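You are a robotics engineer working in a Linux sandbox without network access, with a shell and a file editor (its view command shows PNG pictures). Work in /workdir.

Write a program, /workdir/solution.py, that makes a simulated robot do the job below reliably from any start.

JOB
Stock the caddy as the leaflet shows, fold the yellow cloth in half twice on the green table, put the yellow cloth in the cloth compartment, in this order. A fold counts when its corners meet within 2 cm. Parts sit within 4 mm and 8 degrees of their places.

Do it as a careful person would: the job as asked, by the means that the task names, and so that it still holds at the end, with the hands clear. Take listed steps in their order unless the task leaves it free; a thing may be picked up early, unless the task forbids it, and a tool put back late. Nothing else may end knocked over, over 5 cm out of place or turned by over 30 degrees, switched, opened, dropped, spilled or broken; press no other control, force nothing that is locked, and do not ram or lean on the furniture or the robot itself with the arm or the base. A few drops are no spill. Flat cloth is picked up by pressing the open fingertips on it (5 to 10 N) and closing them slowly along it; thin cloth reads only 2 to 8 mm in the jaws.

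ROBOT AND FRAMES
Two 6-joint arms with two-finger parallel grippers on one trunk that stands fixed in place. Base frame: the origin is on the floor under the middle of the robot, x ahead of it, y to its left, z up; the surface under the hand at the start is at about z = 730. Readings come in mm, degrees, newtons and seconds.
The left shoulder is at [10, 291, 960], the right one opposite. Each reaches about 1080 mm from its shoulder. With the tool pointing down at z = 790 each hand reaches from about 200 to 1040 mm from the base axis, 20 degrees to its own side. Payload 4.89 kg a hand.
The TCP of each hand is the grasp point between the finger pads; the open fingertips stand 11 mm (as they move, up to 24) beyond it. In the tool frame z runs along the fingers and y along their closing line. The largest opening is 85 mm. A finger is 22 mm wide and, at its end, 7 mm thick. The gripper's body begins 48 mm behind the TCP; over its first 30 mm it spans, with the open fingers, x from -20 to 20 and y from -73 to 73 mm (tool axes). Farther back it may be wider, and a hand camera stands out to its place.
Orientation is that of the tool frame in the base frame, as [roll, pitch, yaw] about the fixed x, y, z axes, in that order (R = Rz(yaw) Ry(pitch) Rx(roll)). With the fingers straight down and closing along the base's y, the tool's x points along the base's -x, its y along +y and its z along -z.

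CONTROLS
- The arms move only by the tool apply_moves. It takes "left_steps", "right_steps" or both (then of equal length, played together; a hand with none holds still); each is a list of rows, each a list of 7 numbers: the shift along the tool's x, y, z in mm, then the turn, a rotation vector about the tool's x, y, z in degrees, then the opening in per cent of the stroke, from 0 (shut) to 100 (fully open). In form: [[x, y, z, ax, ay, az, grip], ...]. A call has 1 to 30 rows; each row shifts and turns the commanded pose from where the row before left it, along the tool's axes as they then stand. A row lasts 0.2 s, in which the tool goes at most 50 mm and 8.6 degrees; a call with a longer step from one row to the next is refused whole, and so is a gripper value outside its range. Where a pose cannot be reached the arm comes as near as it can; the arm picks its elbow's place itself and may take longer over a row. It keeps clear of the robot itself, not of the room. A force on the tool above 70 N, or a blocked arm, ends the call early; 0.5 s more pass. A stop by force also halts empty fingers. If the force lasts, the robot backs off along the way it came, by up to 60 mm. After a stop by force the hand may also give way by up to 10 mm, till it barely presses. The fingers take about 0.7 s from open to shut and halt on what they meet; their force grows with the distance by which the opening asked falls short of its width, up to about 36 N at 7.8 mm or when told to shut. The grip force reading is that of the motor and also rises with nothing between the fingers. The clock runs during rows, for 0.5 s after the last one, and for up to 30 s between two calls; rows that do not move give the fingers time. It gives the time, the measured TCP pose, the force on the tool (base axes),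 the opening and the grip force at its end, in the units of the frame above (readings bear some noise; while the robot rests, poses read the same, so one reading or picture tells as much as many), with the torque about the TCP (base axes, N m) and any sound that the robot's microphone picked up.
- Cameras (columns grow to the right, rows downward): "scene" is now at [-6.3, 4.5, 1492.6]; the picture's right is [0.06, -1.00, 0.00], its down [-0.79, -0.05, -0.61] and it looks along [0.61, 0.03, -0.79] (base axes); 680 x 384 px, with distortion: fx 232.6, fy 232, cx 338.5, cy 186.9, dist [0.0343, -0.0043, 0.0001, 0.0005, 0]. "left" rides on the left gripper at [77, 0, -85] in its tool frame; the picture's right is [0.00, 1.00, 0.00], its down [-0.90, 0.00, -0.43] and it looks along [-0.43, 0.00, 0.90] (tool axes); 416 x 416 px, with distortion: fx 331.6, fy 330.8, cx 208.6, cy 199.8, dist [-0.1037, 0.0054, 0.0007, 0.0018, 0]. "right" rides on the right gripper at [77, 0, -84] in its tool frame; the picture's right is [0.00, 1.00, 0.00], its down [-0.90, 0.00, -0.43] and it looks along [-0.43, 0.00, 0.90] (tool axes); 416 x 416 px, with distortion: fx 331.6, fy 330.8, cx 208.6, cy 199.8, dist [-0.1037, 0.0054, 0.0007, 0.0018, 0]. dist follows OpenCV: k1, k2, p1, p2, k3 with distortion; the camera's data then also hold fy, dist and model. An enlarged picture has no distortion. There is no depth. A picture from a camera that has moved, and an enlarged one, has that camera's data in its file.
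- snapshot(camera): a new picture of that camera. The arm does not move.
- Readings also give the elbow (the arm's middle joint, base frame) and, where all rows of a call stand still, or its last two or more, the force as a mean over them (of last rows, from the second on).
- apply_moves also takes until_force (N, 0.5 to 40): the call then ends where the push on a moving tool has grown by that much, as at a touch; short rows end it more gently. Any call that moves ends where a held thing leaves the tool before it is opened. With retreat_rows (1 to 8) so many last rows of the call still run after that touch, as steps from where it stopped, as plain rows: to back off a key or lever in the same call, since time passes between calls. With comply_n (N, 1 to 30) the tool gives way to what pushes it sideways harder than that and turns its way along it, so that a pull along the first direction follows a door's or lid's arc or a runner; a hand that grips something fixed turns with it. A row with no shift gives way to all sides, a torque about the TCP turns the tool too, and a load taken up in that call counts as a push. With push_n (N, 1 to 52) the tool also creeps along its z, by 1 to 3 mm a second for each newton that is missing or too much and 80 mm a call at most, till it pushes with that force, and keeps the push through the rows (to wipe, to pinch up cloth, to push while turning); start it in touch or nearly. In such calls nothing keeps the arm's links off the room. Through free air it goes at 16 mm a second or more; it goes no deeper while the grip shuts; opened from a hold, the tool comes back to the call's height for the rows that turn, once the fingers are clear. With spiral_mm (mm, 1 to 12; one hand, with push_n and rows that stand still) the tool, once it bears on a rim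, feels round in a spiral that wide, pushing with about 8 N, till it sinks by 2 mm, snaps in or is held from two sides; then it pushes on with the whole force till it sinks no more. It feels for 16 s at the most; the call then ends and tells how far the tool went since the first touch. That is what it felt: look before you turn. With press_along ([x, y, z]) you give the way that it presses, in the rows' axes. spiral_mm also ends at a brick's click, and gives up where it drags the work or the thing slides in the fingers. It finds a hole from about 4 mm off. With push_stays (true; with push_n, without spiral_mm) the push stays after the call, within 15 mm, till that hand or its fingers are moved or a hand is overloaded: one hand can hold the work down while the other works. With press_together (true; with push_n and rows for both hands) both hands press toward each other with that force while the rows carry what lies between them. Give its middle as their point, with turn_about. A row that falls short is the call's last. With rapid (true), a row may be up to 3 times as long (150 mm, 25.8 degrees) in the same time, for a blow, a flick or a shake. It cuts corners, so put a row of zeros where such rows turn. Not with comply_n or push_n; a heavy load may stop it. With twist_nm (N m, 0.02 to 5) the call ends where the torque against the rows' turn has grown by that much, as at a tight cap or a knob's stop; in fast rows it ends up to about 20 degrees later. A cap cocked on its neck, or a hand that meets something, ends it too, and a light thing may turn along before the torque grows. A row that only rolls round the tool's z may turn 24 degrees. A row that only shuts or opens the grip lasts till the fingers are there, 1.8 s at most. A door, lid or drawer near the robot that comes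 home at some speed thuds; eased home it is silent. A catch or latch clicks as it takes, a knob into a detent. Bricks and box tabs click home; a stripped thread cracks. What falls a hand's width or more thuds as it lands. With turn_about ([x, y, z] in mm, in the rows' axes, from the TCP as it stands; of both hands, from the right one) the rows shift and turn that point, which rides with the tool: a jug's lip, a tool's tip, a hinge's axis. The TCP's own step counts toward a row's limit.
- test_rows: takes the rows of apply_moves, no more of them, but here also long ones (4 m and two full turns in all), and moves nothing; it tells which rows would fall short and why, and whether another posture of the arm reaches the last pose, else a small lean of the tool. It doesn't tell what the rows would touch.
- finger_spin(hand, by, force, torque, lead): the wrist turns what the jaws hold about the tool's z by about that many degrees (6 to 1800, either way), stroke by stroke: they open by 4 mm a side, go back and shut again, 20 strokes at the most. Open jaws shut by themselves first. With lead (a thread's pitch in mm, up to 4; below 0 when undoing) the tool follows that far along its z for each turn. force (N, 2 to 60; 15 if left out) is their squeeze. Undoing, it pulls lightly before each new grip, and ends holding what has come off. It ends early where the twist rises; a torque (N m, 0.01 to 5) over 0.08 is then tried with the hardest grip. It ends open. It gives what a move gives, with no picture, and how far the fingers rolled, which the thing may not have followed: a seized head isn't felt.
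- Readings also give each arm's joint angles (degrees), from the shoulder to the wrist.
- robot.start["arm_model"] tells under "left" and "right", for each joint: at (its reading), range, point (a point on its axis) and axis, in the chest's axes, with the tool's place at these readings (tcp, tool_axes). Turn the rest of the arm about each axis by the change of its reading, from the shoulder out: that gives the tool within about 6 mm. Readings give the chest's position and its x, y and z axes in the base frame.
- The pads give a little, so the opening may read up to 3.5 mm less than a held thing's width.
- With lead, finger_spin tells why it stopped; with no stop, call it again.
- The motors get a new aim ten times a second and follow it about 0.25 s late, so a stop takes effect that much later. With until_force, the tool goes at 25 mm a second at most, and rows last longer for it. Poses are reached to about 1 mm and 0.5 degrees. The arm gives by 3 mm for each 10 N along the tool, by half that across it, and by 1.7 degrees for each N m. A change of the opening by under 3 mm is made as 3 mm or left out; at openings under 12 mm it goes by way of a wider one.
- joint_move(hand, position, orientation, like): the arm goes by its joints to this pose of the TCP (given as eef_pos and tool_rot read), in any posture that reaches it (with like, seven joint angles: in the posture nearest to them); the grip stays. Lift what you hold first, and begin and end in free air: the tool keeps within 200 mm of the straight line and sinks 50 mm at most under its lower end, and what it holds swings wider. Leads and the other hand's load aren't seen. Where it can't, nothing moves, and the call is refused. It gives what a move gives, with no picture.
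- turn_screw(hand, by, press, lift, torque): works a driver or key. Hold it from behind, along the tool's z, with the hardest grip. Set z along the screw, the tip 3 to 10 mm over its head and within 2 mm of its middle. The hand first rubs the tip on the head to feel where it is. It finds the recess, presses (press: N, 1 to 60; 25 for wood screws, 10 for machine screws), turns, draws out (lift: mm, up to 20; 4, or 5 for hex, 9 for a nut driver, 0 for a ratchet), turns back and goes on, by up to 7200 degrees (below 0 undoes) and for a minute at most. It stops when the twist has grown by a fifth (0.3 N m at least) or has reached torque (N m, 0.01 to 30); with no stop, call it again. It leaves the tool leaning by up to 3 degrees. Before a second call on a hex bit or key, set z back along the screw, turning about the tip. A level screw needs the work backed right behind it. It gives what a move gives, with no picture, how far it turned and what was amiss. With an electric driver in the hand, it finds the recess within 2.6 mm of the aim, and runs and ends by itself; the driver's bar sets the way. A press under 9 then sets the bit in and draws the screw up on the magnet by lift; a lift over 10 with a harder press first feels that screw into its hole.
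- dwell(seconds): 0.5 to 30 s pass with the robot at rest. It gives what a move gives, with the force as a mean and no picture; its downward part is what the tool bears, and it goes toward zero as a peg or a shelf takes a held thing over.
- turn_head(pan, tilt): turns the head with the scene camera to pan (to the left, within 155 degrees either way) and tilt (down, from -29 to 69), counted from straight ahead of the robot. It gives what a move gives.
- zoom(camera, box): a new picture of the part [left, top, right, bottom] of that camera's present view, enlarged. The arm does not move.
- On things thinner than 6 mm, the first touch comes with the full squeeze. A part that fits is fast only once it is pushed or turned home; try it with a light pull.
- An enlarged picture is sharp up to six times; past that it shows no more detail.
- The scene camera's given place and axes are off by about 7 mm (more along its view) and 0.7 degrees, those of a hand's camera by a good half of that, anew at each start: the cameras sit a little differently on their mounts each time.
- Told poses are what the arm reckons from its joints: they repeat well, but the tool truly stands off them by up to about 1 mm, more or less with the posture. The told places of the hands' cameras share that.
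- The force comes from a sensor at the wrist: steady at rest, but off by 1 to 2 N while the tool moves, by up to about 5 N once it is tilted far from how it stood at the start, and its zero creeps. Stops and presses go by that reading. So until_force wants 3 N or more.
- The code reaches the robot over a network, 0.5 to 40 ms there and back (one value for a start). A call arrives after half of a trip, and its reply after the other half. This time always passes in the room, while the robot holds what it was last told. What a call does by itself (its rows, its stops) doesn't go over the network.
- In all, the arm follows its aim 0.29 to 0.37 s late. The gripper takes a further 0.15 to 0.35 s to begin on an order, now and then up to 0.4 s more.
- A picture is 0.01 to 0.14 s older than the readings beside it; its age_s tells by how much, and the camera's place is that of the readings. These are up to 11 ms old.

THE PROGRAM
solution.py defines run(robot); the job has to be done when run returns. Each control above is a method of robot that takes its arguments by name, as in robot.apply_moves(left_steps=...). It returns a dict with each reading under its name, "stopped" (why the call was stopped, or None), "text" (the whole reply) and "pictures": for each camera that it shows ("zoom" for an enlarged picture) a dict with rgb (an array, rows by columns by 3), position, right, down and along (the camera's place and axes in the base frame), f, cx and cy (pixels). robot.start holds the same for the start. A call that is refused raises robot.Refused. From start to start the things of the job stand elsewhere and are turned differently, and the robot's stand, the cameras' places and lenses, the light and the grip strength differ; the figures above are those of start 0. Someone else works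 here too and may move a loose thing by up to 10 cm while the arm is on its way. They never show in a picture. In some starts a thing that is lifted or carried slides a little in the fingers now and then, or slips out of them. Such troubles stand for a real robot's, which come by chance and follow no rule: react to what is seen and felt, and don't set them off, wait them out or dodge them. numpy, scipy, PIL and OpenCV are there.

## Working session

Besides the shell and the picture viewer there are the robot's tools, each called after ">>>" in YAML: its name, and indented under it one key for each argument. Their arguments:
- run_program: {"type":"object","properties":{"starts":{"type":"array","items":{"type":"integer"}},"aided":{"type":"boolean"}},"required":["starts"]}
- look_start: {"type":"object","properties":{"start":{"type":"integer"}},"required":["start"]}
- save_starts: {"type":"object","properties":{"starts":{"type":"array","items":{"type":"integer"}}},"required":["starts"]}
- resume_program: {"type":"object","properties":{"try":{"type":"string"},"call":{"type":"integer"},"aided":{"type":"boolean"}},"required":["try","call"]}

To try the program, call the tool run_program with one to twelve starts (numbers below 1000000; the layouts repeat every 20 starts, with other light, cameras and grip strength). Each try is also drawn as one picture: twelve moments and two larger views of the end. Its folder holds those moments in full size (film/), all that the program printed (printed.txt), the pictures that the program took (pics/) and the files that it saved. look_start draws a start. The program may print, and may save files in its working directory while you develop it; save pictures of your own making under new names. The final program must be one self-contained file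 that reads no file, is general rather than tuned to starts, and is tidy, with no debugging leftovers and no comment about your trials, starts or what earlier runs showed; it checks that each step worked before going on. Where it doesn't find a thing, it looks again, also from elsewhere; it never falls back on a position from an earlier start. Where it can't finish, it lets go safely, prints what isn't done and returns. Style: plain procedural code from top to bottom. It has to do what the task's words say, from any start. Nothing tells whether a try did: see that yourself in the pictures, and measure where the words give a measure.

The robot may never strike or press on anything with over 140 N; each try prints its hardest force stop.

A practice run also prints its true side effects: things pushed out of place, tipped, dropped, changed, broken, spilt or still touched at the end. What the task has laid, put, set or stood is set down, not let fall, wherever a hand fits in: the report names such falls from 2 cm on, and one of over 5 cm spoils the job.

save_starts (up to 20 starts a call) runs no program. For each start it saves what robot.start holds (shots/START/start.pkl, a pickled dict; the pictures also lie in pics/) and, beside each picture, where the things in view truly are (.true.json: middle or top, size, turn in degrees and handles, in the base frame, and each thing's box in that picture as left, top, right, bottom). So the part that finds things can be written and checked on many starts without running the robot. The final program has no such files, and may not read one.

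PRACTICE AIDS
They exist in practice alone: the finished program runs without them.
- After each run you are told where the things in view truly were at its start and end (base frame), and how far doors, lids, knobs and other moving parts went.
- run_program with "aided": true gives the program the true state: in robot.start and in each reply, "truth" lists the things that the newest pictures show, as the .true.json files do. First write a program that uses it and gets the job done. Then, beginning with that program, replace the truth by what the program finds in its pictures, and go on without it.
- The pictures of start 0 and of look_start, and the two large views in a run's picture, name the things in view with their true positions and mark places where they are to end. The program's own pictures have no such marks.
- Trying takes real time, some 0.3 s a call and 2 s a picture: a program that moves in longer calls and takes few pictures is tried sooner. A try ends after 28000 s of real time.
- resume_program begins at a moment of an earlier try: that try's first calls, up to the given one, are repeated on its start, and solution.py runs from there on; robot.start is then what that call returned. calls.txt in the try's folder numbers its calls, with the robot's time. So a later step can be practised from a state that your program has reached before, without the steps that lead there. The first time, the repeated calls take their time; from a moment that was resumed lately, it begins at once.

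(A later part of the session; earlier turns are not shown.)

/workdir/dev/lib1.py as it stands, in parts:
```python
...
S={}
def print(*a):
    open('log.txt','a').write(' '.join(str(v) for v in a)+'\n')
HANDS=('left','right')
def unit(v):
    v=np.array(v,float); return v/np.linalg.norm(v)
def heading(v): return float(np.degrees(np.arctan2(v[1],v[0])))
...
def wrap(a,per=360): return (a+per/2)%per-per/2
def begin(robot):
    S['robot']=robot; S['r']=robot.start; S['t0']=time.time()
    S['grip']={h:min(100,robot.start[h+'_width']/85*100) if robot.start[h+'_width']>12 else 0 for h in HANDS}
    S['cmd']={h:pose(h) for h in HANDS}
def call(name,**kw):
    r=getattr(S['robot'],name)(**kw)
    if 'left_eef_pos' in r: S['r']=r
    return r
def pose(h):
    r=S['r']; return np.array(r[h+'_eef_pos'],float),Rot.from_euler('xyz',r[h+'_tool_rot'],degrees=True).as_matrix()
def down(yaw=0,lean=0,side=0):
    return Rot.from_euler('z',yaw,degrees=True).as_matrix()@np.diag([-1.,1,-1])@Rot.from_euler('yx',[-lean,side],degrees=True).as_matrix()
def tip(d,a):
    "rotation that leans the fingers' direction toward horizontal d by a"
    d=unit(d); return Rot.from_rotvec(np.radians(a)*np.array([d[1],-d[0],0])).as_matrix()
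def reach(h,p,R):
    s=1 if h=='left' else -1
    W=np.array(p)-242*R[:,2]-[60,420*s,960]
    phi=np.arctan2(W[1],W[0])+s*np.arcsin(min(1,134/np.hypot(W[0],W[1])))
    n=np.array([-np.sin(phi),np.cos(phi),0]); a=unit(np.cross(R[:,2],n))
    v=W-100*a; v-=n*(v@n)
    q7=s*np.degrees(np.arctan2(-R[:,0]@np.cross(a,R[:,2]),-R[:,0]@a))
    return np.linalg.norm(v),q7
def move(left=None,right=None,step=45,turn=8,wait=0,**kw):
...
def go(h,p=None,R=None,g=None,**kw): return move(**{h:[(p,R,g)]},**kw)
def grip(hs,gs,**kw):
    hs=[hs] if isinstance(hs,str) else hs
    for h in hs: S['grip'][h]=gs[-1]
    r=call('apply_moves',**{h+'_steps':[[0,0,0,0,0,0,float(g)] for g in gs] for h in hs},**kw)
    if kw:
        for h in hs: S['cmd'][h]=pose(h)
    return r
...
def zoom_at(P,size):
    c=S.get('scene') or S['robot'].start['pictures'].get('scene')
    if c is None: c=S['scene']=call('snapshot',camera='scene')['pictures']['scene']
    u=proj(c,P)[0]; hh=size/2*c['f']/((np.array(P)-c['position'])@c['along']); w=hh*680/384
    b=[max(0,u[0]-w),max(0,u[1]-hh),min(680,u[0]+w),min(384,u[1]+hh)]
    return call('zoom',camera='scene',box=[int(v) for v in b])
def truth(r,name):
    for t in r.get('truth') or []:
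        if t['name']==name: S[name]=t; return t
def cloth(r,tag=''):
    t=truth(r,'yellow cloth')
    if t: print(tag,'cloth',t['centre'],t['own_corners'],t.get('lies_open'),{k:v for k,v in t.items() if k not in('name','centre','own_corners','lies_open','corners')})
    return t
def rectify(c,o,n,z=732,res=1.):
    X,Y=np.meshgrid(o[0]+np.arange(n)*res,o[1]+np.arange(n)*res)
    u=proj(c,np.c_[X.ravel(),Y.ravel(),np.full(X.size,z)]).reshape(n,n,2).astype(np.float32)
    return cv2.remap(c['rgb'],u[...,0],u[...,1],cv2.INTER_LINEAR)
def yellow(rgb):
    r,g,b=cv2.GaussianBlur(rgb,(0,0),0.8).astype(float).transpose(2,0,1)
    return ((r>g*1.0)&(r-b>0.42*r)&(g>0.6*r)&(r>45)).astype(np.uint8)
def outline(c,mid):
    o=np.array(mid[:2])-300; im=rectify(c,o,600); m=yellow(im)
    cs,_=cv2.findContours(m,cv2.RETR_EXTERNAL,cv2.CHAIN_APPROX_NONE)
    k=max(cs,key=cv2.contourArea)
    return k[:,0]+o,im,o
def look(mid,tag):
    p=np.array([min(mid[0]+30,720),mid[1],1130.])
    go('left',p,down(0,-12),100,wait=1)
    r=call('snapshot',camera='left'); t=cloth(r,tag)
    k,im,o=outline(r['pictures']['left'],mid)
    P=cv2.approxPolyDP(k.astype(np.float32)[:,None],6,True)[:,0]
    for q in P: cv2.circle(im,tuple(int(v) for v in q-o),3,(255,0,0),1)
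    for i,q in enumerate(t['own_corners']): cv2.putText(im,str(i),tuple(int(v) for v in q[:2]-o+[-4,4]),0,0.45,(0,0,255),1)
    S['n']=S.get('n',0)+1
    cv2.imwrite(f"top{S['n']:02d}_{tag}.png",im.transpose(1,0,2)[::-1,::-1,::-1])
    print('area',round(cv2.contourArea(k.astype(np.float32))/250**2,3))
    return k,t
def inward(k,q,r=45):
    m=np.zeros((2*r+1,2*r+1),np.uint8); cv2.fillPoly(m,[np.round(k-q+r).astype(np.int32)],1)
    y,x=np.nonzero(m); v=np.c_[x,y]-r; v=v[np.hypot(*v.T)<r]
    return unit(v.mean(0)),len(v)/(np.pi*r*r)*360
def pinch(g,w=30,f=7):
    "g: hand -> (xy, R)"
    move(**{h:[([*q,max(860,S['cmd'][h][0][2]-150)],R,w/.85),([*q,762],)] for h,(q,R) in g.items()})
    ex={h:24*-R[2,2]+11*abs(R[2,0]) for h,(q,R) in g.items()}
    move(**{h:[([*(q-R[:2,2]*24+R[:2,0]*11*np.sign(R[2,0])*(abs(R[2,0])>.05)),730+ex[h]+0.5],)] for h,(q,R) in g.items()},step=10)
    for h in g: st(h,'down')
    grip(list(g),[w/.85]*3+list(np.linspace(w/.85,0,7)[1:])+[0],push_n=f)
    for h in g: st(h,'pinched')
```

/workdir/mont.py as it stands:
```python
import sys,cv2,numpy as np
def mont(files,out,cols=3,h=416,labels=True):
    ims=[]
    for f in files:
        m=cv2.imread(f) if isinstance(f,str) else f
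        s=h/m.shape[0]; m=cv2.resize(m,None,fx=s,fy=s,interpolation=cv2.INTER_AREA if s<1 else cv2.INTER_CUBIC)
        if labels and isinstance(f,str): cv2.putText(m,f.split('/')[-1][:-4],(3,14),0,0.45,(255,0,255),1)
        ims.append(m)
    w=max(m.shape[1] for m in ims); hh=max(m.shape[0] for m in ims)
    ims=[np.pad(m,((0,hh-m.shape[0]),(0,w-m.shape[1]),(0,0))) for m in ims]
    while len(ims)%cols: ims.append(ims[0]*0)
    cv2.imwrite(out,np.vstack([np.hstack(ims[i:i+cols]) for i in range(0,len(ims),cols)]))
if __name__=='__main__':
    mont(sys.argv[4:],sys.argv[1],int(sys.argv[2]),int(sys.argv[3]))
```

```bash
cd /workdir; python3 - <<'E'
s=open('dev/lib1.py').read()
s=s[:s.index('def yellow(rgb)')]
s+='''
def yellow(rgb):
    r,g,b=cv2.GaussianBlur(rgb,(0,0),0.8).astype(float).transpose(2,0,1)
    return ((r>g*0.9)&(r-b>0.36*r)&(g>0.6*r)&(r>40)).astype(np.uint8)
def outline(c,mid):
    o=np.array(mid[:2])-300; im=rectify(c,o,600); m=yellow(im)
    cs,_=cv2.findContours(m,cv2.RETR_EXTERNAL,cv2.CHAIN_APPROX_NONE)
    k=max(cs,key=cv2.contourArea)
    return (k[:,0]+o).astype(float),im,o
def look(mid,tag):
    p=np.array([min(mid[0]+30,720),mid[1],1130.])
    if S['cmd']['right'][0][1]>-150: move(left=[(p,down(0,-12),100)],right=[([450,-220,1000],down())],wait=1)
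    else: go('left',p,down(0,-12),100,wait=1)
    r=call('snapshot',camera='left'); t=cloth(r,tag)
    k,im,o=outline(r['pictures']['left'],mid)
    im=np.ascontiguousarray(im.transpose(1,0,2)[::-1,::-1,::-1])
    px=lambda q:(int(599-(q[1]-o[1])),int(599-(q[0]-o[0])))
    for q,a in vertices(k): cv2.circle(im,px(q),3,(0,0,255),1)
    for i,q in enumerate(t['own_corners']): cv2.putText(im,str(i),(px(q)[0]-4,px(q)[1]+4),0,0.45,(255,0,0),1)
    S['n']=S.get('n',0)+1
    cv2.imwrite(f"top{S['n']:02d}_{tag}.png",im[70:530,40:560])
    print('area',round(area(k),3))
    return k,t
def area(k): return cv2.contourArea(k.astype(np.float32))/275**2
def vertices(k):
    P=cv2.approxPolyDP(k.astype(np.float32)[:,None],5,True)[:,0].astype(float)
    return [(q,a) for q in P for a in [inward(k,q,40)[1]] if a<160]
def inward(k,q,r=45):
    m=np.zeros((2*r+1,2*r+1),np.uint8); cv2.fillPoly(m,[np.round(k-q+r).astype(np.int32)],1)
    y,x=np.nonzero(m); v=np.c_[x,y]-r; v=v[np.hypot(*v.T)<r]
    if not len(v): return np.array([1.,0]),0
    return unit(v.mean(0)+1e-6),len(v)/(np.pi*r*r)*360
def ext(w): return 11+np.sqrt(57.15**2-(w/2-4.9)**2)-43.9
def tcp(q,R,w,h=0):
    low=R[:,2]*ext(w)+R[:,0]*-11*np.sign(R[2,0])*(abs(R[2,0])>.05)
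    return np.array([*q,731+h])-low
def pinch(g,w=36,f=7,tag=''):
    "g: hand -> (xy, R)"
    move(**{h:[([*q,max(850,S['cmd'][h][0][2]-150)],R,w/.85),(tcp(q,R,w,12),)] for h,(q,R) in g.items()},wait=2)
    F0={h:S['r'][h+'_ft_force'][2] for h in g}
    move(**{h:[(tcp(q,R,w,-1),)] for h,(q,R) in g.items()},step=7,wait=2)
    for i in range(3):
        F={h:S['r'][h+'_ft_force'][2]-F0[h] for h in g}
        if all(abs(v-(f-1))<2 for v in F.values()): break
        move(**{h:[(S['cmd'][h][0]+[0,0,(F[h]-f+1)/3.3],)] for h in g},wait=1)
    seq=[v/.85 for v in np.arange(w-6,10,-6)]+[0]
    grip(list(g),seq)
    F2={h:S['r'][h+'_ft_force'][2]-F0[h] for h in g}
    move(**{h:[(S['cmd'][h][0]+[0,0,12],)] for h in g})
    r=S['r']
    for h in g: print('PINCH',tag,h,'w0',w,'F',round(F[h],1),round(F2[h],1),'w',r[h+'_width'],'gf',r[h+'_grasp_force'],'t',r['time'],'real',round(time.time()-S['t0']))
    return {h:r[h+'_width']>0.9 for h in g}
def lean_for(h,q,yaw,z=755):
    for lean in [0,10,-10,15,-15,20,-20,25,-25,30,-30,35,-35,40,-40]:
        if reach(h,[*q,z],down(yaw,lean))[0]<800 and reach(h,[*q,860],down(yaw,lean))[0]<808: return down(yaw,lean)
    return down(yaw)
def grab(spec,tag,w=36,dep=28):
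    "spec: hand -> (vertex, inward dir, yaw)"
    todo=dict(spec); got={}
    for n in range(3):
        g={h:(q+d*(dep+5*n),lean_for(h,q+d*dep,yaw)) for h,(q,d,yaw) in todo.items()}
        ok=pinch(g,w+9*n,tag=f'{tag}{n}')
        for h in g:
            if ok[h]: got[h]=g[h]; del todo[h]
        if not todo: break
    return got
def letgo(hs):
    grip(hs,[40])
    move(**{h:[(S['cmd'][h][0]+[0,0,110],)] for h in hs})
'''
open('dev/lib2.py','w').write(s)
E
cat > dev/flat2.py <<'E'
def kite(k,W):
    A,a=min(vertices(k),key=lambda v:abs(v[1]-65)-0.3*np.linalg.norm(v[0]-k.mean(0)))
    d,_=inward(k,A,30); g=grab({'left':(A,d,wrap(heading(d),180))},'kite')
    if not g: go('left',S['cmd']['left'][0]+[0,0,100]); return None
    q,R=g['left']
    move(left=[([*q,900],),([W[0],W[1]+230,1125],)],wait=2)
    move(left=[([W[0],W[1]-130,775],),([W[0],W[1]-150,760],)],step=30)
    letgo(['left'])
    return np.array([W[0],W[1]-170])
def stretch(k,a,b,W,tag,span=None):
    if a[1]+.3*a[0]<b[1]+.3*b[0]: a,b=b,a
    spec={}; rot=wrap(90-heading(a-b))
    for h,q in(('left',a),('right',b)):
        d,ang=inward(k,q); c=-rot/2+(-10 if h=='left' else 20)
        spec[h]=(q,d,wrap(heading(d)-c,180)+c)
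    g=grab(spec,tag)
    if len(g)<2: letgo(HANDS); return None
    a,b=g['left'][0],g['right'][0]; D=np.linalg.norm(a-b)
    yaw={h:spec[h][2]+rot for h in g}
    x0=W[0]+150; L=265
    move(left=[([*a,860],),([x0,W[1]+D/2-5,760+L],tip([1,0],20)@down(yaw['left']))],right=[([*b,860],),([x0,W[1]-D/2+5,760+L],tip([1,0],20)@down(yaw['right']))],step=45)
    pl,pr=S['cmd']['left'][0],S['cmd']['right'][0]
    move(left=[(pl+[0,35,0],)],right=[(pr-[0,35,0],)],step=4,until_force=3)
    pl,pr=pose('left')[0],pose('right')[0]; print('span',round(D),round(pl[1]-pr[1]),S['r']['left_width'],S['r']['right_width'])
    move(left=[([x0-L,pl[1]-5,778],down(yaw['left'])),([x0-L-35,pl[1]-5,760],)],right=[([x0-L,pr[1]+5,778],down(yaw['right'])),([x0-L-35,pr[1]+5,760],)],step=30)
    held=[S['cmd'][h][0][:2] for h in HANDS]
    letgo(HANDS)
    return held
def best_edge(k,held):
    V=vertices(k); best=(1e9,)
    for i,(a,aa) in enumerate(V):
        for b,ab in V[:i]:
            L=np.linalg.norm(a-b)
            if L<170: continue
            e=(b-a)/L; s=(k-a)@e; o=(k-a)@[-e[1],e[0]]; o*=np.sign(o.mean())
            out=max(0,-o.min())
            c=abs(L-275)/12+(abs(aa-88)+abs(ab-88))/20+out/8+abs(wrap(heading(e)-80,180))/45
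            n=sum(any(np.linalg.norm(q-p)<55 for p in held) for q in(a,b))
            c+=[0,1.5,8][n]
            if c<best[0]: best=(c,a,b)
    return best
def flatten(W,mid):
    held=[]; A=None
    for n in range(7):
        k,t=look(mid,f's{n}'); mid=[*W,0]
        V=vertices(k); (c,(w1,w2),an)=cv2.minAreaRect(k.astype(np.float32))
        if area(k)>0.9 and min(w1,w2)>262 and area(k)*275**2/w1/w2>0.87: return k,t
        be=best_edge(k,held); print('best',be)
        if be[0]<7 and A is None:
            held=stretch(k,be[1],be[2],W,'edge') or []
        elif A is not None:
            A=k[np.argmin(np.linalg.norm(k-A,axis=1))]; C=k[np.argmax(np.linalg.norm(k-A,axis=1))]
            e=unit(C-A); off=(k-A)@[-e[1],e[0]]; far=np.linalg.norm(k-A,axis=1)>215
            held=stretch(k,A,k[np.argmax(abs(off)*far)],W,'AQ') or []; A=None
        else:
            A=kite(k,W); held=[]
    return None,None
E
cat > dev/e4.py <<'E'
def gaps(t):
    O=np.array(t['own_corners']); return [int(np.linalg.norm(O[i]-O[j])) for i in range(4) for j in range(i)]
def fold1(t,var):
    O=np.array(t['own_corners'])[:,:2]; i=np.argsort(O[:,0]); far=O[i[2:]]; near=O[i[:2]]
    far=far[np.argsort(-far[:,1])]; near=near[np.argsort(-near[:,1])]
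    u=unit(near.mean(0)-far.mean(0)); v=unit(far[0]-far[1]); spec={}; yaw0=heading(-u)
    for j,h in enumerate(HANDS):
        s=1-2*j; d=unit(u-s*v)
        yaw={0:yaw0+45*s,1:yaw0+45*s,2:yaw0-90*s,3:yaw0,4:yaw0,5:yaw0+45*s}[var]
        spec[h]=(far[j],d,yaw)
    g=grab(spec,f'fold1v{var}_',w=30 if var in(0,1,5) else 30,dep=27 if var in(0,1,5) else 28)
    if len(g)<2: letgo(HANDS); return
    ways={}
    for j,h in enumerate(HANDS):
        s=1-2*j; q,R=g[h]; rel=q-far[j]; e=near[j]+rel-2*u*(rel@u); yaw=spec[h][2]
        Re={0:down(yaw),1:down(yaw-90*s),2:tip(-u,35)@down(yaw),3:tip(-u,35)@down(yaw),4:down(yaw),5:tip(-u,35)@down(yaw-90*s)}[var]
        rv=Rot.from_matrix(R.T@Re).as_rotvec(); ways[h]=[]
        for f,z in((.12,45),(.3,85),(.5,100),(.7,80),(.88,40),(1,8)):
            Rf=R@Rot.from_rotvec(rv*f).as_matrix()
            ways[h].append((tcp(q+(e-q)*f,Rf,0,z),Rf))
    move(**ways,step=28)
    cloth(zoom_at([*near.mean(0),740],330),'held')
    letgo(HANDS)
def fold2(k,var):
    box=cv2.boxPoints(cv2.minAreaRect(k.astype(np.float32))).astype(float)
    i=np.argsort(box[:,1]); a=box[i[2:]].mean(0); b=box[i[:2]].mean(0); u=unit(b-a)
    yaw=wrap(heading(u)+(90 if var%2 else 0)+20,180)-20
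    g=grab({'left':(a,u,yaw)},f'fold2v{var}_',w=30,dep=22 if var%2 else 16)
    if not g: return
    q,R=g['left']; e=b-(q-a); Re=tip(-u,35*(var>1))@R; rv=Rot.from_matrix(R.T@Re).as_rotvec(); w=[]
    for f,z in((.12,45),(.3,85),(.5,100),(.7,80),(.88,45),(1,12)):
        Rf=R@Rot.from_rotvec(rv*f).as_matrix(); w.append((tcp(q+(e-q)*f,Rf,0,z),Rf))
    move(left=w,step=28); letgo(['left'])
def run(robot):
    begin(robot)
    c=cloth(robot.start); T=truth(robot.start,'green table'); cad=truth(robot.start,'grey caddy')['centre']
    W=np.array([T['top'][0]-340+200,cad[1]+93+200])
    var={707:0,697:1,614:2,696:3,724:4,654:5,634:0,640:1,721:2,625:3,686:4,734:5}.get(int(c['centre'][0]),0)
    k,t=flatten(W,c['centre'])
    if k is None: return
    print('FLAT',gaps(t)); fold1(t,var)
    k,t=look([*W,0],f'fold1v{var}'); print('FOLD1',var,gaps(t))
    fold2(k,var%4)
    k,t=look([*W,0],f'fold2v{var%4}'); print('FOLD2',var%4,gaps(t))
E
cat dev/lib2.py dev/flat2.py dev/e4.py > solution.py; python3 -c "import solution"
```

```text
(no output)
```

>>> run_program:
  starts: [0,1,2,3,4,6,7,8]
  aided: true

```text
start 0: the program ran to its end; ended at 246 s after 104 calls; force stops 2, the hardest at 70 N; side effects: none; picture: runs/006_start0/film.png
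truly, at the start (base frame, mm): contact spray can middle [747.0, -401.0, 778.0], turned 171.0 degrees; screen cleaner middle [442.0, -277.0, 775.0], turned 162.0 degrees; dusting brush middle [653.0, -380.0, 768.0], turned -91.0 degrees; solder dispenser middle [745.0, -260.0, 761.0], turned 87.0 degrees; heat paste middle [655.0, -486.0, 749.0], turned -60.0 degrees; orange tape roll middle [615.0, -293.0, 739.0], turned 176.0 degrees; fuse pack middle [599.0, -402.0, 745.0], turned 14.0 degrees; yellow cloth middle [707.0, 153.0, 746.0], its own corners [[601.0, 190.0, 735.0], [647.0, 145.0, 733.0], [738.0, 56.0, 731.0], [735.0, 212.0, 755.0]], 32% lying open; green table top [748.0, 28.0, 730.0], turned -90.0 degrees; cloth compartment top [669.0, -140.0, 736.0], turned -90.0 degrees; grey caddy middle [603.0, -140.0, 744.0], turned -90.0 degrees; folded blue t-shirt middle [638.0, -752.0, 759.0], turned -89.0 degrees
truly, at the end (base frame, mm): contact spray can middle [747.0, -401.0, 778.0], turned 171.0 degrees; screen cleaner middle [442.0, -277.0, 775.0], turned 162.0 degrees; dusting brush middle [653.0, -380.0, 768.0], turned -91.0 degrees; solder dispenser middle [745.0, -260.0, 761.0], turned 87.0 degrees; heat paste middle [655.0, -486.0, 749.0], turned -60.0 degrees; orange tape roll middle [615.0, -293.0, 739.0], turned 176.0 degrees; fuse pack middle [599.0, -402.0, 745.0], turned 14.0 degrees; yellow cloth middle [542.0, 151.0, 734.0], its own corners [[487.0, 24.0, 740.0], [658.0, 15.0, 731.0], [644.0, 284.0, 731.0], [492.0, 277.0, 733.0]], 74% lying open; green table top [748.0, 28.0, 730.0], turned -90.0 degrees; cloth compartment top [669.0, -140.0, 736.0], turned -90.0 degrees; grey caddy middle [603.0, -140.0, 744.0], turned -90.0 degrees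; red drive module middle [458.0, 670.0, 741.0], turned -90.0 degrees; green drive module middle [503.0, 670.0, 741.0], turned -90.0 degrees; blue drive module middle [548.0, 670.0, 741.0], turned -90.0 degrees

start 1: the program ran to its end; ended at 230 s after 94 calls; force stops 0; side effects: none; picture: runs/006_start1/film.png
truly, at the start (base frame, mm): contact spray can middle [537.0, -349.0, 778.0], turned 21.0 degrees; screen cleaner middle [703.0, -366.0, 775.0], turned -22.0 degrees; dusting brush middle [649.0, -239.0, 768.0], turned 165.0 degrees; solder dispenser middle [774.0, -432.0, 761.0], turned 26.0 degrees; heat paste middle [706.0, -239.0, 749.0], turned 78.0 degrees; orange tape roll middle [632.0, -403.0, 739.0], turned -75.0 degrees; fuse pack middle [786.0, -234.0, 745.0], turned -59.0 degrees; yellow cloth middle [697.0, 168.0, 752.0], its own corners [[603.0, 175.0, 740.0], [665.0, 158.0, 730.0], [784.0, 118.0, 731.0], [667.0, 207.0, 732.0]], 20% lying open; green table top [798.0, 77.0, 730.0], turned -90.0 degrees; cloth compartment top [719.0, -90.0, 736.0], turned -90.0 degrees; grey caddy middle [653.0, -90.0, 744.0], turned -90.0 degrees
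truly, at the end (base frame, mm): contact spray can middle [537.0, -349.0, 778.0], turned 21.0 degrees; screen cleaner middle [703.0, -366.0, 775.0], turned -22.0 degrees; dusting brush middle [649.0, -239.0, 768.0], turned 165.0 degrees; solder dispenser middle [774.0, -432.0, 761.0], turned 26.0 degrees; heat paste middle [706.0, -239.0, 749.0], turned 78.0 degrees; orange tape roll middle [632.0, -403.0, 739.0], turned -75.0 degrees; fuse pack middle [786.0, -234.0, 745.0], turned -59.0 degrees; yellow cloth middle [633.0, 167.0, 741.0], its own corners [[671.0, 66.0, 760.0], [667.0, 187.0, 749.0], [651.0, 318.0, 735.0], [638.0, 137.0, 730.0]], 31% lying open; green table top [798.0, 77.0, 730.0], turned -90.0 degrees; cloth compartment top [719.0, -90.0, 736.0], turned -90.0 degrees; grey caddy middle [653.0, -90.0, 744.0], turned -90.0 degrees; leaflet middle [1015.0, -113.0, 863.0], turned -84.0 degrees

start 2: the program ran to its end; ended at 218 s after 82 calls; force stops 0; side effects: none; picture: runs/006_start2/film.png
truly, at the start (base frame, mm): contact spray can middle [638.0, -415.0, 778.0], turned 61.0 degrees; screen cleaner middle [759.0, -301.0, 775.0], turned -152.0 degrees; dusting brush middle [483.0, -220.0, 768.0], turned 94.0 degrees; solder dispenser middle [503.0, -321.0, 761.0], turned 51.0 degrees; heat paste middle [651.0, -254.0, 749.0], turned -109.0 degrees; orange tape roll middle [572.0, -276.0, 739.0], turned -106.0 degrees; fuse pack middle [518.0, -370.0, 745.0], turned 99.0 degrees; yellow cloth middle [614.0, 165.0, 753.0], its own corners [[528.0, 190.0, 737.0], [576.0, 127.0, 731.0], [685.0, 92.0, 731.0], [590.0, 226.0, 731.0]], 20% lying open; green table top [748.0, 77.0, 730.0], turned -90.0 degrees;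 cloth compartment top [669.0, -90.0, 736.0], turned -90.0 degrees; grey caddy middle [603.0, -90.0, 744.0], turned -90.0 degrees
truly, at the end (base frame, mm): contact spray can middle [638.0, -415.0, 778.0], turned 61.0 degrees; screen cleaner middle [759.0, -301.0, 775.0], turned -152.0 degrees; dusting brush middle [483.0, -220.0, 768.0], turned 94.0 degrees; solder dispenser middle [503.0, -321.0, 761.0], turned 51.0 degrees; heat paste middle [651.0, -254.0, 749.0], turned -109.0 degrees; orange tape roll middle [572.0, -276.0, 739.0], turned -106.0 degrees; fuse pack middle [518.0, -370.0, 745.0], turned 99.0 degrees; yellow cloth middle [633.0, 170.0, 741.0], its own corners [[556.0, 49.0, 745.0], [618.0, 219.0, 739.0], [661.0, 282.0, 731.0], [570.0, 242.0, 732.0]], 38% lying open; green table top [748.0, 77.0, 730.0], turned -90.0 degrees; cloth compartment top [669.0, -90.0, 736.0], turned -90.0 degrees; grey caddy middle [603.0, -90.0, 744.0], turned -90.0 degrees; leaflet middle [940.0, -4.0, 863.0], turned -83.0 degrees

start 3: the program ran to its end; ended at 217 s after 81 calls; force stops 0; side effects: none; picture: runs/006_start3/film.png
truly, at the start (base frame, mm): contact spray can middle [926.0, -363.0, 778.0], turned 41.0 degrees; screen cleaner middle [646.0, -278.0, 775.0], turned -167.0 degrees; dusting brush middle [552.0, -340.0, 768.0], turned 93.0 degrees; solder dispenser middle [641.0, -413.0, 761.0], turned 41.0 degrees; heat paste middle [857.0, -160.0, 749.0], turned 9.0 degrees; orange tape roll middle [805.0, -426.0, 739.0], turned 127.0 degrees; fuse pack middle [724.0, -302.0, 745.0], turned -2.0 degrees; yellow cloth middle [696.0, 179.0, 746.0], its own corners [[607.0, 249.0, 735.0], [641.0, 184.0, 731.0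], [723.0, 81.0, 731.0], [770.0, 237.0, 736.0]], 29% lying open; green table top [798.0, 77.0, 730.0], turned -90.0 degrees; cloth compartment top [719.0, -90.0, 736.0], turned -90.0 degrees; grey caddy middle [653.0, -90.0, 744.0], turned -90.0 degrees
truly, at the end (base frame, mm): screen cleaner middle [646.0, -278.0, 775.0], turned -167.0 degrees; dusting brush middle [552.0, -340.0, 768.0], turned 93.0 degrees; heat paste middle [857.0, -160.0, 749.0], turned 9.0 degrees; orange tape roll middle [805.0, -426.0, 739.0], turned 127.0 degrees; fuse pack middle [724.0, -302.0, 745.0], turned -2.0 degrees; yellow cloth middle [589.0, 202.0, 733.0], its own corners [[737.0, 312.0, 744.0], [672.0, 70.0, 731.0], [515.0, 78.0, 740.0], [519.0, 329.0, 759.0]], 81% lying open; green table top [798.0, 77.0, 730.0], turned -90.0 degrees; cloth compartment top [719.0, -90.0, 736.0], turned -90.0 degrees; grey caddy middle [653.0, -90.0, 744.0], turned -90.0 degrees; red drive module middle [508.0, 720.0, 741.0], turned -90.0 degrees; green drive module middle [553.0, 720.0, 741.0], turned -90.0 degrees; blue drive module middle [598.0, 720.0, 741.0], turned -90.0 degrees

start 4: the program ran to its end; ended at 229 s after 96 calls; force stops 0; side effects: none; picture: runs/006_start4/film.png
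truly, at the start (base frame, mm): contact spray can middle [622.0, -284.0, 778.0], turned 38.0 degrees; screen cleaner middle [518.0, -470.0, 775.0], turned 66.0 degrees; dusting brush middle [764.0, -387.0, 768.0], turned 63.0 degrees; solder dispenser middle [619.0, -477.0, 761.0], turned -106.0 degrees; heat paste middle [634.0, -412.0, 749.0], turned -118.0 degrees; orange tape roll middle [701.0, -469.0, 739.0], turned 102.0 degrees; fuse pack middle [860.0, -151.0, 745.0], turned -73.0 degrees; yellow cloth middle [724.0, 212.0, 750.0], its own corners [[631.0, 226.0, 732.0], [696.0, 205.0, 731.0], [835.0, 177.0, 731.0], [705.0, 236.0, 737.0]], 22% lying open; green table top [798.0, 28.0, 730.0], turned -90.0 degrees; cloth compartment top [719.0, -140.0, 736.0], turned -90.0 degrees; grey caddy middle [653.0, -140.0, 744.0], turned -90.0 degrees
truly, at the end (base frame, mm): contact spray can middle [622.0, -284.0, 778.0], turned 38.0 degrees; dusting brush middle [764.0, -387.0, 768.0], turned 63.0 degrees; solder dispenser middle [619.0, -477.0, 761.0], turned -106.0 degrees; heat paste middle [634.0, -412.0, 749.0], turned -118.0 degrees; orange tape roll middle [701.0, -469.0, 739.0], turned 102.0 degrees; fuse pack middle [860.0, -151.0, 745.0], turned -73.0 degrees; yellow cloth middle [588.0, 160.0, 732.0], its own corners [[532.0, 287.0, 737.0], [542.0, 35.0, 732.0], [725.0, 28.0, 732.0], [704.0, 302.0, 732.0]], 82% lying open; green table top [798.0, 28.0, 730.0], turned -90.0 degrees; cloth compartment top [719.0, -140.0, 736.0], turned -90.0 degrees; grey caddy middle [653.0, -140.0, 744.0], turned -90.0 degrees; red drive module middle [508.0, 670.0, 741.0], turned -90.0 degrees; green drive module middle [553.0, 670.0, 741.0], turned -90.0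 degrees; blue drive module middle [598.0, 670.0, 741.0], turned -90.0 degrees

start 6: the program ran to its end; ended at 203 s after 87 calls; force stops 0; side effects: none; picture: runs/006_start6/film.png
truly, at the start (base frame, mm): contact spray can middle [602.0, -442.0, 778.0], turned -20.0 degrees; screen cleaner middle [524.0, -222.0, 775.0], turned -118.0 degrees; dusting brush middle [591.0, -220.0, 768.0], turned -63.0 degrees; solder dispenser middle [532.0, -313.0, 761.0], turned -17.0 degrees; heat paste middle [618.0, -330.0, 749.0], turned -134.0 degrees; orange tape roll middle [777.0, -283.0, 739.0], turned 138.0 degrees; fuse pack middle [461.0, -322.0, 745.0], turned -6.0 degrees; yellow cloth middle [654.0, 283.0, 749.0], its own corners [[555.0, 275.0, 735.0], [609.0, 260.0, 731.0], [727.0, 216.0, 731.0], [654.0, 322.0, 750.0]], 27% lying open; green table top [748.0, 77.0, 730.0], turned -90.0 degrees; cloth compartment top [669.0, -90.0, 736.0], turned -90.0 degrees; grey caddy middle [603.0, -90.0, 744.0], turned -90.0 degrees; leaflet middle [956.0, -208.0, 863.0], turned -82.0 degrees
truly, at the end (base frame, mm): contact spray can middle [602.0, -442.0, 778.0], turned -20.0 degrees; screen cleaner middle [524.0, -222.0, 775.0], turned -118.0 degrees; dusting brush middle [591.0, -220.0, 768.0], turned -63.0 degrees; solder dispenser middle [532.0, -313.0, 761.0], turned -17.0 degrees; heat paste middle [618.0, -330.0, 749.0], turned -134.0 degrees; orange tape roll middle [777.0, -283.0, 739.0], turned 138.0 degrees; fuse pack middle [461.0, -322.0, 745.0], turned -6.0 degrees; yellow cloth middle [542.0, 201.0, 733.0], its own corners [[477.0, 328.0, 757.0], [466.0, 73.0, 751.0], [672.0, 68.0, 739.0], [663.0, 340.0, 731.0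]], 81% lying open; green table top [748.0, 77.0, 730.0], turned -90.0 degrees; cloth compartment top [669.0, -90.0, 736.0], turned -90.0 degrees; grey caddy middle [603.0, -90.0, 744.0], turned -90.0 degrees; red drive module middle [458.0, 720.0, 741.0], turned -90.0 degrees; green drive module middle [503.0, 720.0, 741.0], turned -90.0 degrees; blue drive module middle [548.0, 720.0, 741.0], turned -90.0 degrees

start 7: the program ran to its end; ended at 204 s after 84 calls; force stops 0; side effects: none; picture: runs/006_start7/film.png
truly, at the start (base frame, mm): contact spray can middle [567.0, -401.0, 778.0], turned -62.0 degrees; screen cleaner middle [529.0, -324.0, 775.0], turned 109.0 degrees; dusting brush middle [681.0, -279.0, 768.0], turned 154.0 degrees; solder dispenser middle [510.0, -444.0, 761.0], turned 134.0 degrees; heat paste middle [743.0, -307.0, 749.0], turned 160.0 degrees; orange tape roll middle [792.0, -434.0, 739.0], turned -178.0 degrees; fuse pack middle [460.0, -281.0, 745.0], turned -52.0 degrees; yellow cloth middle [634.0, 149.0, 748.0], its own corners [[541.0, 184.0, 736.0], [581.0, 135.0, 731.0], [693.0, 65.0, 731.0], [655.0, 209.0, 741.0]], 24% lying open; green table top [748.0, 27.0, 730.0], turned -90.0 degrees; cloth compartment top [669.0, -140.0, 736.0], turned -90.0 degrees; grey caddy middle [603.0, -140.0, 744.0], turned -90.0 degrees
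truly, at the end (base frame, mm): contact spray can middle [567.0, -401.0, 778.0], turned -62.0 degrees; screen cleaner middle [529.0, -324.0, 775.0], turned 109.0 degrees; dusting brush middle [681.0, -279.0, 768.0], turned 154.0 degrees; solder dispenser middle [510.0, -444.0, 761.0], turned 134.0 degrees; heat paste middle [743.0, -307.0, 749.0], turned 160.0 degrees; orange tape roll middle [792.0, -434.0, 739.0], turned -178.0 degrees; fuse pack middle [460.0, -281.0, 745.0], turned -52.0 degrees; yellow cloth middle [536.0, 144.0, 733.0], its own corners [[484.0, 273.0, 732.0], [658.0, 274.0, 739.0], [657.0, 3.0, 737.0], [473.0, 12.0, 743.0]], 79% lying open; green table top [748.0, 27.0, 730.0], turned -90.0 degrees; cloth compartment top [669.0, -140.0, 736.0], turned -90.0 degrees; grey caddy middle [603.0, -140.0, 744.0], turned -90.0 degrees; red drive module middle [458.0, 670.0, 741.0], turned -90.0 degrees; green drive module middle [503.0, 670.0, 741.0], turned -90.0 degrees; blue drive module middle [548.0, 670.0, 741.0], turned -90.0 degrees

start 8: the program ran to its end; ended at 185 s after 81 calls; force stops 0; side effects: none; picture: runs/006_start8/film.png
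truly, at the start (base frame, mm): contact spray can middle [561.0, -504.0, 778.0], turned 82.0 degrees; screen cleaner middle [396.0, -411.0, 775.0], turned 97.0 degrees; dusting brush middle [550.0, -325.0, 768.0], turned -125.0 degrees; solder dispenser middle [424.0, -336.0, 761.0], turned 63.0 degrees; heat paste middle [495.0, -490.0, 749.0], turned -35.0 degrees; orange tape roll middle [657.0, -502.0, 739.0], turned -35.0 degrees; fuse pack middle [560.0, -431.0, 745.0], turned 2.0 degrees; yellow cloth middle [640.0, 64.0, 748.0], its own corners [[557.0, 124.0, 743.0], [580.0, 51.0, 730.0], [679.0, -16.0, 731.0], [782.0, 79.0, 731.0]], 31% lying open; green table top [698.0, -22.0, 730.0], turned -90.0 degrees; cloth compartment top [619.0, -190.0, 736.0], turned -90.0 degrees; grey caddy middle [553.0, -190.0, 744.0], turned -90.0 degrees; leaflet middle [898.0, -245.0, 863.0], turned -97.0 degrees; folded blue t-shirt middle [588.0, -802.0, 759.0], turned -89.0 degrees
truly, at the end (base frame, mm): contact spray can middle [561.0, -504.0, 778.0], turned 82.0 degrees; screen cleaner middle [396.0, -411.0, 775.0], turned 97.0 degrees; dusting brush middle [550.0, -325.0, 768.0], turned -125.0 degrees; solder dispenser middle [424.0, -336.0, 761.0], turned 63.0 degrees; heat paste middle [495.0, -490.0, 749.0], turned -35.0 degrees; orange tape roll middle [657.0, -502.0, 739.0], turned -35.0 degrees; fuse pack middle [560.0, -431.0, 745.0], turned 2.0 degrees; yellow cloth middle [571.0, 113.0, 742.0], its own corners [[559.0, -76.0, 734.0], [623.0, 147.0, 731.0], [596.0, 288.0, 735.0], [510.0, 128.0, 731.0]], 34% lying open; green table top [698.0, -22.0, 730.0], turned -90.0 degrees; cloth compartment top [619.0, -190.0, 736.0], turned -90.0 degrees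; grey caddy middle [553.0, -190.0, 744.0], turned -90.0 degrees; leaflet middle [898.0, -245.0, 863.0], turned -97.0 degrees
```

```bash
cd /workdir; for d in runs/006*; do echo $d; grep -E '^(PINCH|FLAT|FOLD|span|STOP|OFF|REACH)' $d/log.txt | grep -v 'force on the tool changed' | cut -c1-110 | sed 's/PINCH //'; done
```

```text
runs/006_start0
kite0 left w0 36 F 4.4 7.3 w 2.3 gf 7.0 t 14.9 real 51
AQ0 left w0 36 F 6.1 9.6 w 3.1 gf 7.8 t 42.6 real 165
AQ0 right w0 36 F 4.2 7.6 w 2.3 gf 5.3 t 42.6 real 165
span 175 172 2.9 2.3
edge0 left w0 36 F 6.1 9.5 w 1.6 gf 4.9 t 71.0 real 266
edge0 right w0 36 F 6.1 7.9 w 2.9 gf 4.3 t 71.0 real 266
span 281 323 1.6 1.6
edge0 left w0 36 F 8.7 0.3 w 0.0 gf 29.0 t 100.1 real 355
edge0 right w0 36 F 6.0 1.5 w 0.0 gf 28.3 t 100.1 real 355
OFF left 7.3 ['stops so far: 2, the hardest at 70 N']
OFF right 6.8 ['stops so far: 2, the hardest at 70 N']
edge1 left w0 45 F 3.1 1.1 w 0.0 gf 29.3 t 112.3 real 393
edge1 right w0 45 F 4.2 2.9 w 2.1 gf 35.7 t 112.3 real 393
edge2 left w0 54 F 4.8 1.6 w 2.9 gf 8.0 t 126.5 real 440
span 209 208 2.9 2.1
edge0 left w0 36 F 4.3 8.7 w 0.8 gf 0.0 t 157.1 real 538
edge0 right w0 36 F 6.2 6.8 w 2.1 gf 5.3 t 157.1 real 538
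edge1 left w0 45 F 4.8 9.4 w 2.1 gf 36.7 t 165.9 real 567
span 217 217 2.1 2.1
STOP stopped in row 1 (right hand): the held thing left the tool; the commanded pose is now the measured one
edge0 left w0 36 F 4.8 5.7 w 2.1 gf 5.4 t 195.4 real 656
edge0 right w0 36 F 6.3 7.0 w 0.8 gf 0.1 t 195.4 real 656
edge1 right w0 45 F 5.0 7.3 w 2.1 gf 35.6 t 207.8 real 704
span 221 219 2.1 2.1
edge0 left w0 36 F 4.1 5.8 w 2.1 gf 5.9 t 235.5 real 796
edge0 right w0 36 F 6.7 8.5 w 1.6 gf 35.5 t 235.5 real 796
span 225 230 2.1 1.6
runs/006_start1
kite0 left w0 36 F 5.3 6.7 w 1.7 gf 26.7 t 16.6 real 59
AQ0 left w0 36 F 7.2 8.2 w 2.1 gf 26.5 t 45.8 real 166
AQ0 right w0 36 F 5.9 7.8 w 1.7 gf 26.7 t 45.8 real 166
span 214 242 2.1 1.7
edge0 left w0 36 F 4.4 7.9 w 1.7 gf 26.6 t 76.3 real 249
edge0 right w0 36 F 6.0 6.5 w 0.0 gf 21.7 t 76.3 real 249
edge1 right w0 45 F 4.1 7.8 w 1.7 gf 25.9 t 89.2 real 286
span 223 232 1.7 2.1
edge0 left w0 36 F 6.7 8.0 w 0.0 gf 21.1 t 113.2 real 354
edge0 right w0 36 F 5.1 8.2 w 2.1 gf 26.4 t 113.2 real 354
edge1 left w0 45 F 4.3 8.5 w 2.1 gf 26.1 t 125.9 real 394
span 223 218 2.1 2.1
edge0 left w0 36 F 4.9 8.9 w 1.7 gf 27.0 t 154.2 real 478
edge0 right w0 36 F 5.2 6.3 w 0.0 gf 21.7 t 154.2 real 478
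edge1 right w0 45 F 5.6 8.2 w 2.3 gf 7.5 t 163.4 real 514
span 224 222 1.7 2.1
edge0 left w0 36 F 4.3 6.8 w 1.3 gf 26.7 t 191.3 real 600
edge0 right w0 36 F 4.1 5.1 w 2.1 gf 26.8 t 191.3 real 600
span 228 236 0.0 2.1
kite0 left w0 36 F 5.7 7.9 w 2.1 gf 26.3 t 218.7 real 696
runs/006_start2
kite0 left w0 36 F 5.5 9.3 w 2.0 gf 3.8 t 15.5 real 48
AQ0 left w0 36 F 6.1 8.2 w 2.0 gf 4.0 t 44.8 real 148
AQ0 right w0 36 F 5.7 7.5 w 0.3 gf 33.5 t 44.8 real 148
AQ1 right w0 45 F 4.6 10.3 w 2.0 gf 33.7 t 58.9 real 203
STOP stopped in row 7 (left hand): the held thing left the tool; the commanded pose is now the measured one
span 197 235 0.7 2.0
kite0 left w0 36 F 4.3 7.8 w 2.4 gf 5.7 t 86.4 real 279
AQ0 left w0 36 F 4.8 7.3 w 1.7 gf 1.9 t 113.8 real 367
AQ0 right w0 36 F 5.1 7.2 w 1.7 gf 33.5 t 113.8 real 367
STOP stopped in row 6 (left hand): the held thing left the tool; the commanded pose is now the measured one
span 196 231 0.0 1.7
kite0 left w0 36 F 4.5 7.6 w 2.0 gf 3.4 t 141.0 real 448
AQ0 left w0 36 F 7.0 10.6 w 2.0 gf 6.6 t 178.7 real 582
AQ0 right w0 36 F 6.3 7.1 w 2.0 gf 21.6 t 178.7 real 582
span 169 208 2.0 2.0
kite0 left w0 36 F 4.3 -10.8 w 2.0 gf 5.4 t 207.8 real 669
runs/006_start3
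kite0 left w0 36 F 7.0 10.9 w 2.4 gf 26.5 t 16.0 real 66
AQ0 left w0 36 F 6.9 7.7 w 1.6 gf 4.1 t 42.6 real 174
AQ0 right w0 36 F 7.9 11.5 w 2.8 gf 27.0 t 42.6 real 174
STOP stopped in row 8 (left hand): the held thing left the tool; the commanded pose is now the measured one
span 169 214 0.0 2.8
kite0 left w0 36 F 4.4 6.1 w 2.4 gf 3.3 t 69.6 real 267
AQ0 left w0 36 F 6.7 9.4 w 2.0 gf 4.4 t 104.9 real 396
AQ0 right w0 36 F 4.1 7.4 w 2.4 gf 2.6 t 104.9 real 396
span 175 184 2.0 2.0
kite0 left w0 36 F 5.4 8.0 w 2.4 gf 6.3 t 132.6 real 476
AQ0 left w0 36 F 5.8 6.5 w 1.6 gf 27.0 t 161.7 real 571
AQ0 right w0 36 F 4.2 7.8 w 9.2 gf 24.5 t 161.7 real 571
span 218 242 1.6 9.2
STOP stopped in row 1 (left hand): the held thing left the tool; the commanded pose is now the measured one
edge0 left w0 36 F 5.9 8.3 w 0.4 gf 0.0 t 196.1 real 678
edge0 right w0 36 F 4.9 6.3 w 1.6 gf 27.0 t 196.1 real 678
edge1 left w0 45 F 6.6 10.4 w 8.4 gf 22.3 t 204.9 real 707
span 228 241 8.8 1.6
runs/006_start4
kite0 left w0 36 F 6.0 7.1 w 2.4 gf 8.7 t 16.6 real 54
AQ0 left w0 36 F 5.4 7.5 w 1.8 gf 7.4 t 44.0 real 152
AQ0 right w0 36 F 4.5 8.3 w 2.8 gf 11.0 t 44.0 real 152
span 237 277 1.8 2.8
edge0 left w0 36 F 5.6 8.1 w 2.1 gf 8.8 t 71.3 real 243
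edge0 right w0 36 F 4.2 5.8 w 0.3 gf 0.0 t 71.3 real 243
edge1 right w0 45 F 4.6 9.1 w 1.8 gf 40.2 t 79.4 real 270
span 224 226 2.1 1.8
edge0 left w0 36 F 4.2 7.8 w 0.7 gf 0.1 t 106.6 real 350
edge0 right w0 36 F 4.8 6.9 w 2.4 gf 6.9 t 106.6 real 350
edge1 left w0 45 F 5.2 8.6 w 1.8 gf 40.8 t 118.6 real 392
span 226 227 1.8 2.4
edge0 left w0 36 F 4.4 5.9 w 2.4 gf 6.6 t 146.1 real 482
edge0 right w0 36 F 6.4 7.0 w 0.0 gf 33.0 t 146.1 real 482
edge1 right w0 45 F 5.3 8.3 w 1.8 gf 40.9 t 153.8 real 510
span 228 235 2.4 1.8
edge0 left w0 36 F 5.6 7.3 w 0.0 gf 33.4 t 180.6 real 600
edge0 right w0 36 F 4.4 6.2 w 2.4 gf 6.2 t 180.6 real 600
edge1 left w0 45 F 4.4 10.4 w 2.1 gf 40.4 t 188.2 real 628
span 228 226 2.1 2.4
edge0 left w0 36 F 4.8 5.8 w 2.1 gf 11.0 t 218.6 real 728
edge0 right w0 36 F 5.3 6.6 w 1.0 gf 5.6 t 218.6 real 728
span 232 254 2.1 1.0
runs/006_start6
kite0 left w0 36 F 5.7 7.2 w 2.0 gf 40.1 t 11.8 real 29
AQ0 left w0 36 F 7.3 10.2 w 2.8 gf 10.6 t 38.8 real 122
AQ0 right w0 36 F 4.8 8.2 w 2.0 gf 40.1 t 38.8 real 122
span 179 179 2.0 2.0
kite0 left w0 36 F 5.2 3.6 w 7.5 gf 30.5 t 60.8 real 186
AQ0 left w0 36 F 7.3 9.8 w 2.0 gf 6.8 t 88.1 real 278
AQ0 right w0 36 F 5.6 7.3 w 3.2 gf 5.1 t 88.1 real 278
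span 183 177 2.0 2.8
edge0 left w0 36 F 4.5 6.5 w 2.0 gf 7.2 t 116.4 real 358
edge0 right w0 36 F 4.7 6.5 w 0.0 gf 32.6 t 116.4 real 358
edge1 right w0 45 F 5.6 8.8 w 2.0 gf 38.1 t 123.4 real 378
span 229 227 2.0 2.0
edge0 left w0 36 F 6.4 8.5 w 0.8 gf 39.8 t 148.4 real 454
edge0 right w0 36 F 4.6 7.5 w 2.5 gf 7.8 t 148.4 real 454
edge1 left w0 45 F 5.4 11.2 w 1.5 gf 39.4 t 160.7 real 493
span 221 224 1.5 2.5
edge0 left w0 36 F 4.7 7.2 w 2.0 gf 7.3 t 186.2 real 570
edge0 right w0 36 F 5.3 5.1 w 0.8 gf 40.1 t 186.2 real 570
edge1 right w0 45 F 4.8 9.0 w 2.0 gf 39.9 t 193.8 real 597
span 233 233 2.0 2.0
runs/006_start7
kite0 left w0 36 F 4.7 6.7 w 2.1 gf 33.3 t 16.9 real 56
AQ0 left w0 36 F 5.5 9.6 w 2.8 gf 33.6 t 45.3 real 174
AQ0 right w0 36 F 6.4 8.1 w 2.1 gf 34.0 t 45.3 real 174
span 189 188 2.8 2.1
kite0 left w0 36 F 6.8 15.6 w 2.3 gf 8.0 t 72.6 real 278
AQ0 left w0 36 F 6.6 11.2 w 2.1 gf 33.7 t 95.0 real 362
AQ0 right w0 36 F 5.9 8.1 w 8.5 gf 28.2 t 95.0 real 362
span 176 201 2.1 2.8
kite0 left w0 36 F 5.2 0.3 w 2.3 gf 5.1 t 122.7 real 486
AQ0 left w0 36 F 6.0 8.8 w 1.6 gf 33.9 t 152.7 real 603
AQ0 right w0 36 F 4.3 10.3 w 1.6 gf 33.4 t 152.7 real 603
span 182 205 1.6 1.6
edge0 left w0 36 F 6.1 2.3 w 2.1 gf 4.2 t 181.2 real 708
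edge0 right w0 36 F 4.6 6.3 w 0.0 gf 27.4 t 181.2 real 708
edge1 right w0 45 F 4.7 9.1 w 2.1 gf 11.3 t 194.1 real 752
span 227 232 2.1 2.1
runs/006_start8
kite0 left w0 36 F 6.9 8.5 w 3.3 gf 43.8 t 10.1 real 40
AQ0 left w0 36 F 6.9 9.9 w 2.0 gf 8.9 t 37.8 real 187
AQ0 right w0 36 F 7.3 9.2 w 3.3 gf 8.2 t 37.8 real 187
span 168 227 2.0 2.6
kite0 left w0 36 F 6.6 27.2 w 2.3 gf 16.9 t 65.9 real 299
AQ0 left w0 36 F 6.6 8.8 w 3.3 gf 11.7 t 94.5 real 412
AQ0 right w0 36 F 6.0 10.8 w 3.6 gf 9.9 t 94.5 real 412
span 166 224 3.3 3.6
kite0 left w0 36 F 5.9 7.6 w 2.6 gf 6.4 t 123.5 real 529
AQ0 left w0 36 F 8.3 7.7 w 4.0 gf 9.5 t 148.1 real 648
AQ0 right w0 36 F 5.9 8.3 w 4.3 gf 43.9 t 148.1 real 648
span 178 191 4.0 4.0
kite0 left w0 36 F 5.3 7.6 w 2.0 gf 43.7 t 174.7 real 758
```

```bash
cd /workdir; python3 mont.py pics/m.png 7 240 $(for s in 0 1 3 4 6 7 8; do ls runs/006_start$s/top*.png; done); grep -B3 -A2 -m1 'F 8.7 0.3' runs/006_start0/log.txt | cut -c1-250
```

```text
s3 cloth [479.0, 158.0, 733.0] [[473.0, -32.0, 735.0], [614.0, 148.0, 731.0], [440.0, 355.0, 731.0], [553.0, 150.0, 734.0]] 0.52 {'top_z': 748.0}
area 0.499
best (np.float64(6.576741569905897), array([612., 154.]), array([439., 354.]))
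PINCH edge0 left w0 36 F 8.7 0.3 w 0.0 gf 29.0 t 100.1 real 355
PINCH edge0 right w0 36 F 6.0 1.5 w 0.0 gf 28.3 t 100.1 real 355
OFF left 7.3 ['stops so far: 2, the hardest at 70 N']
```

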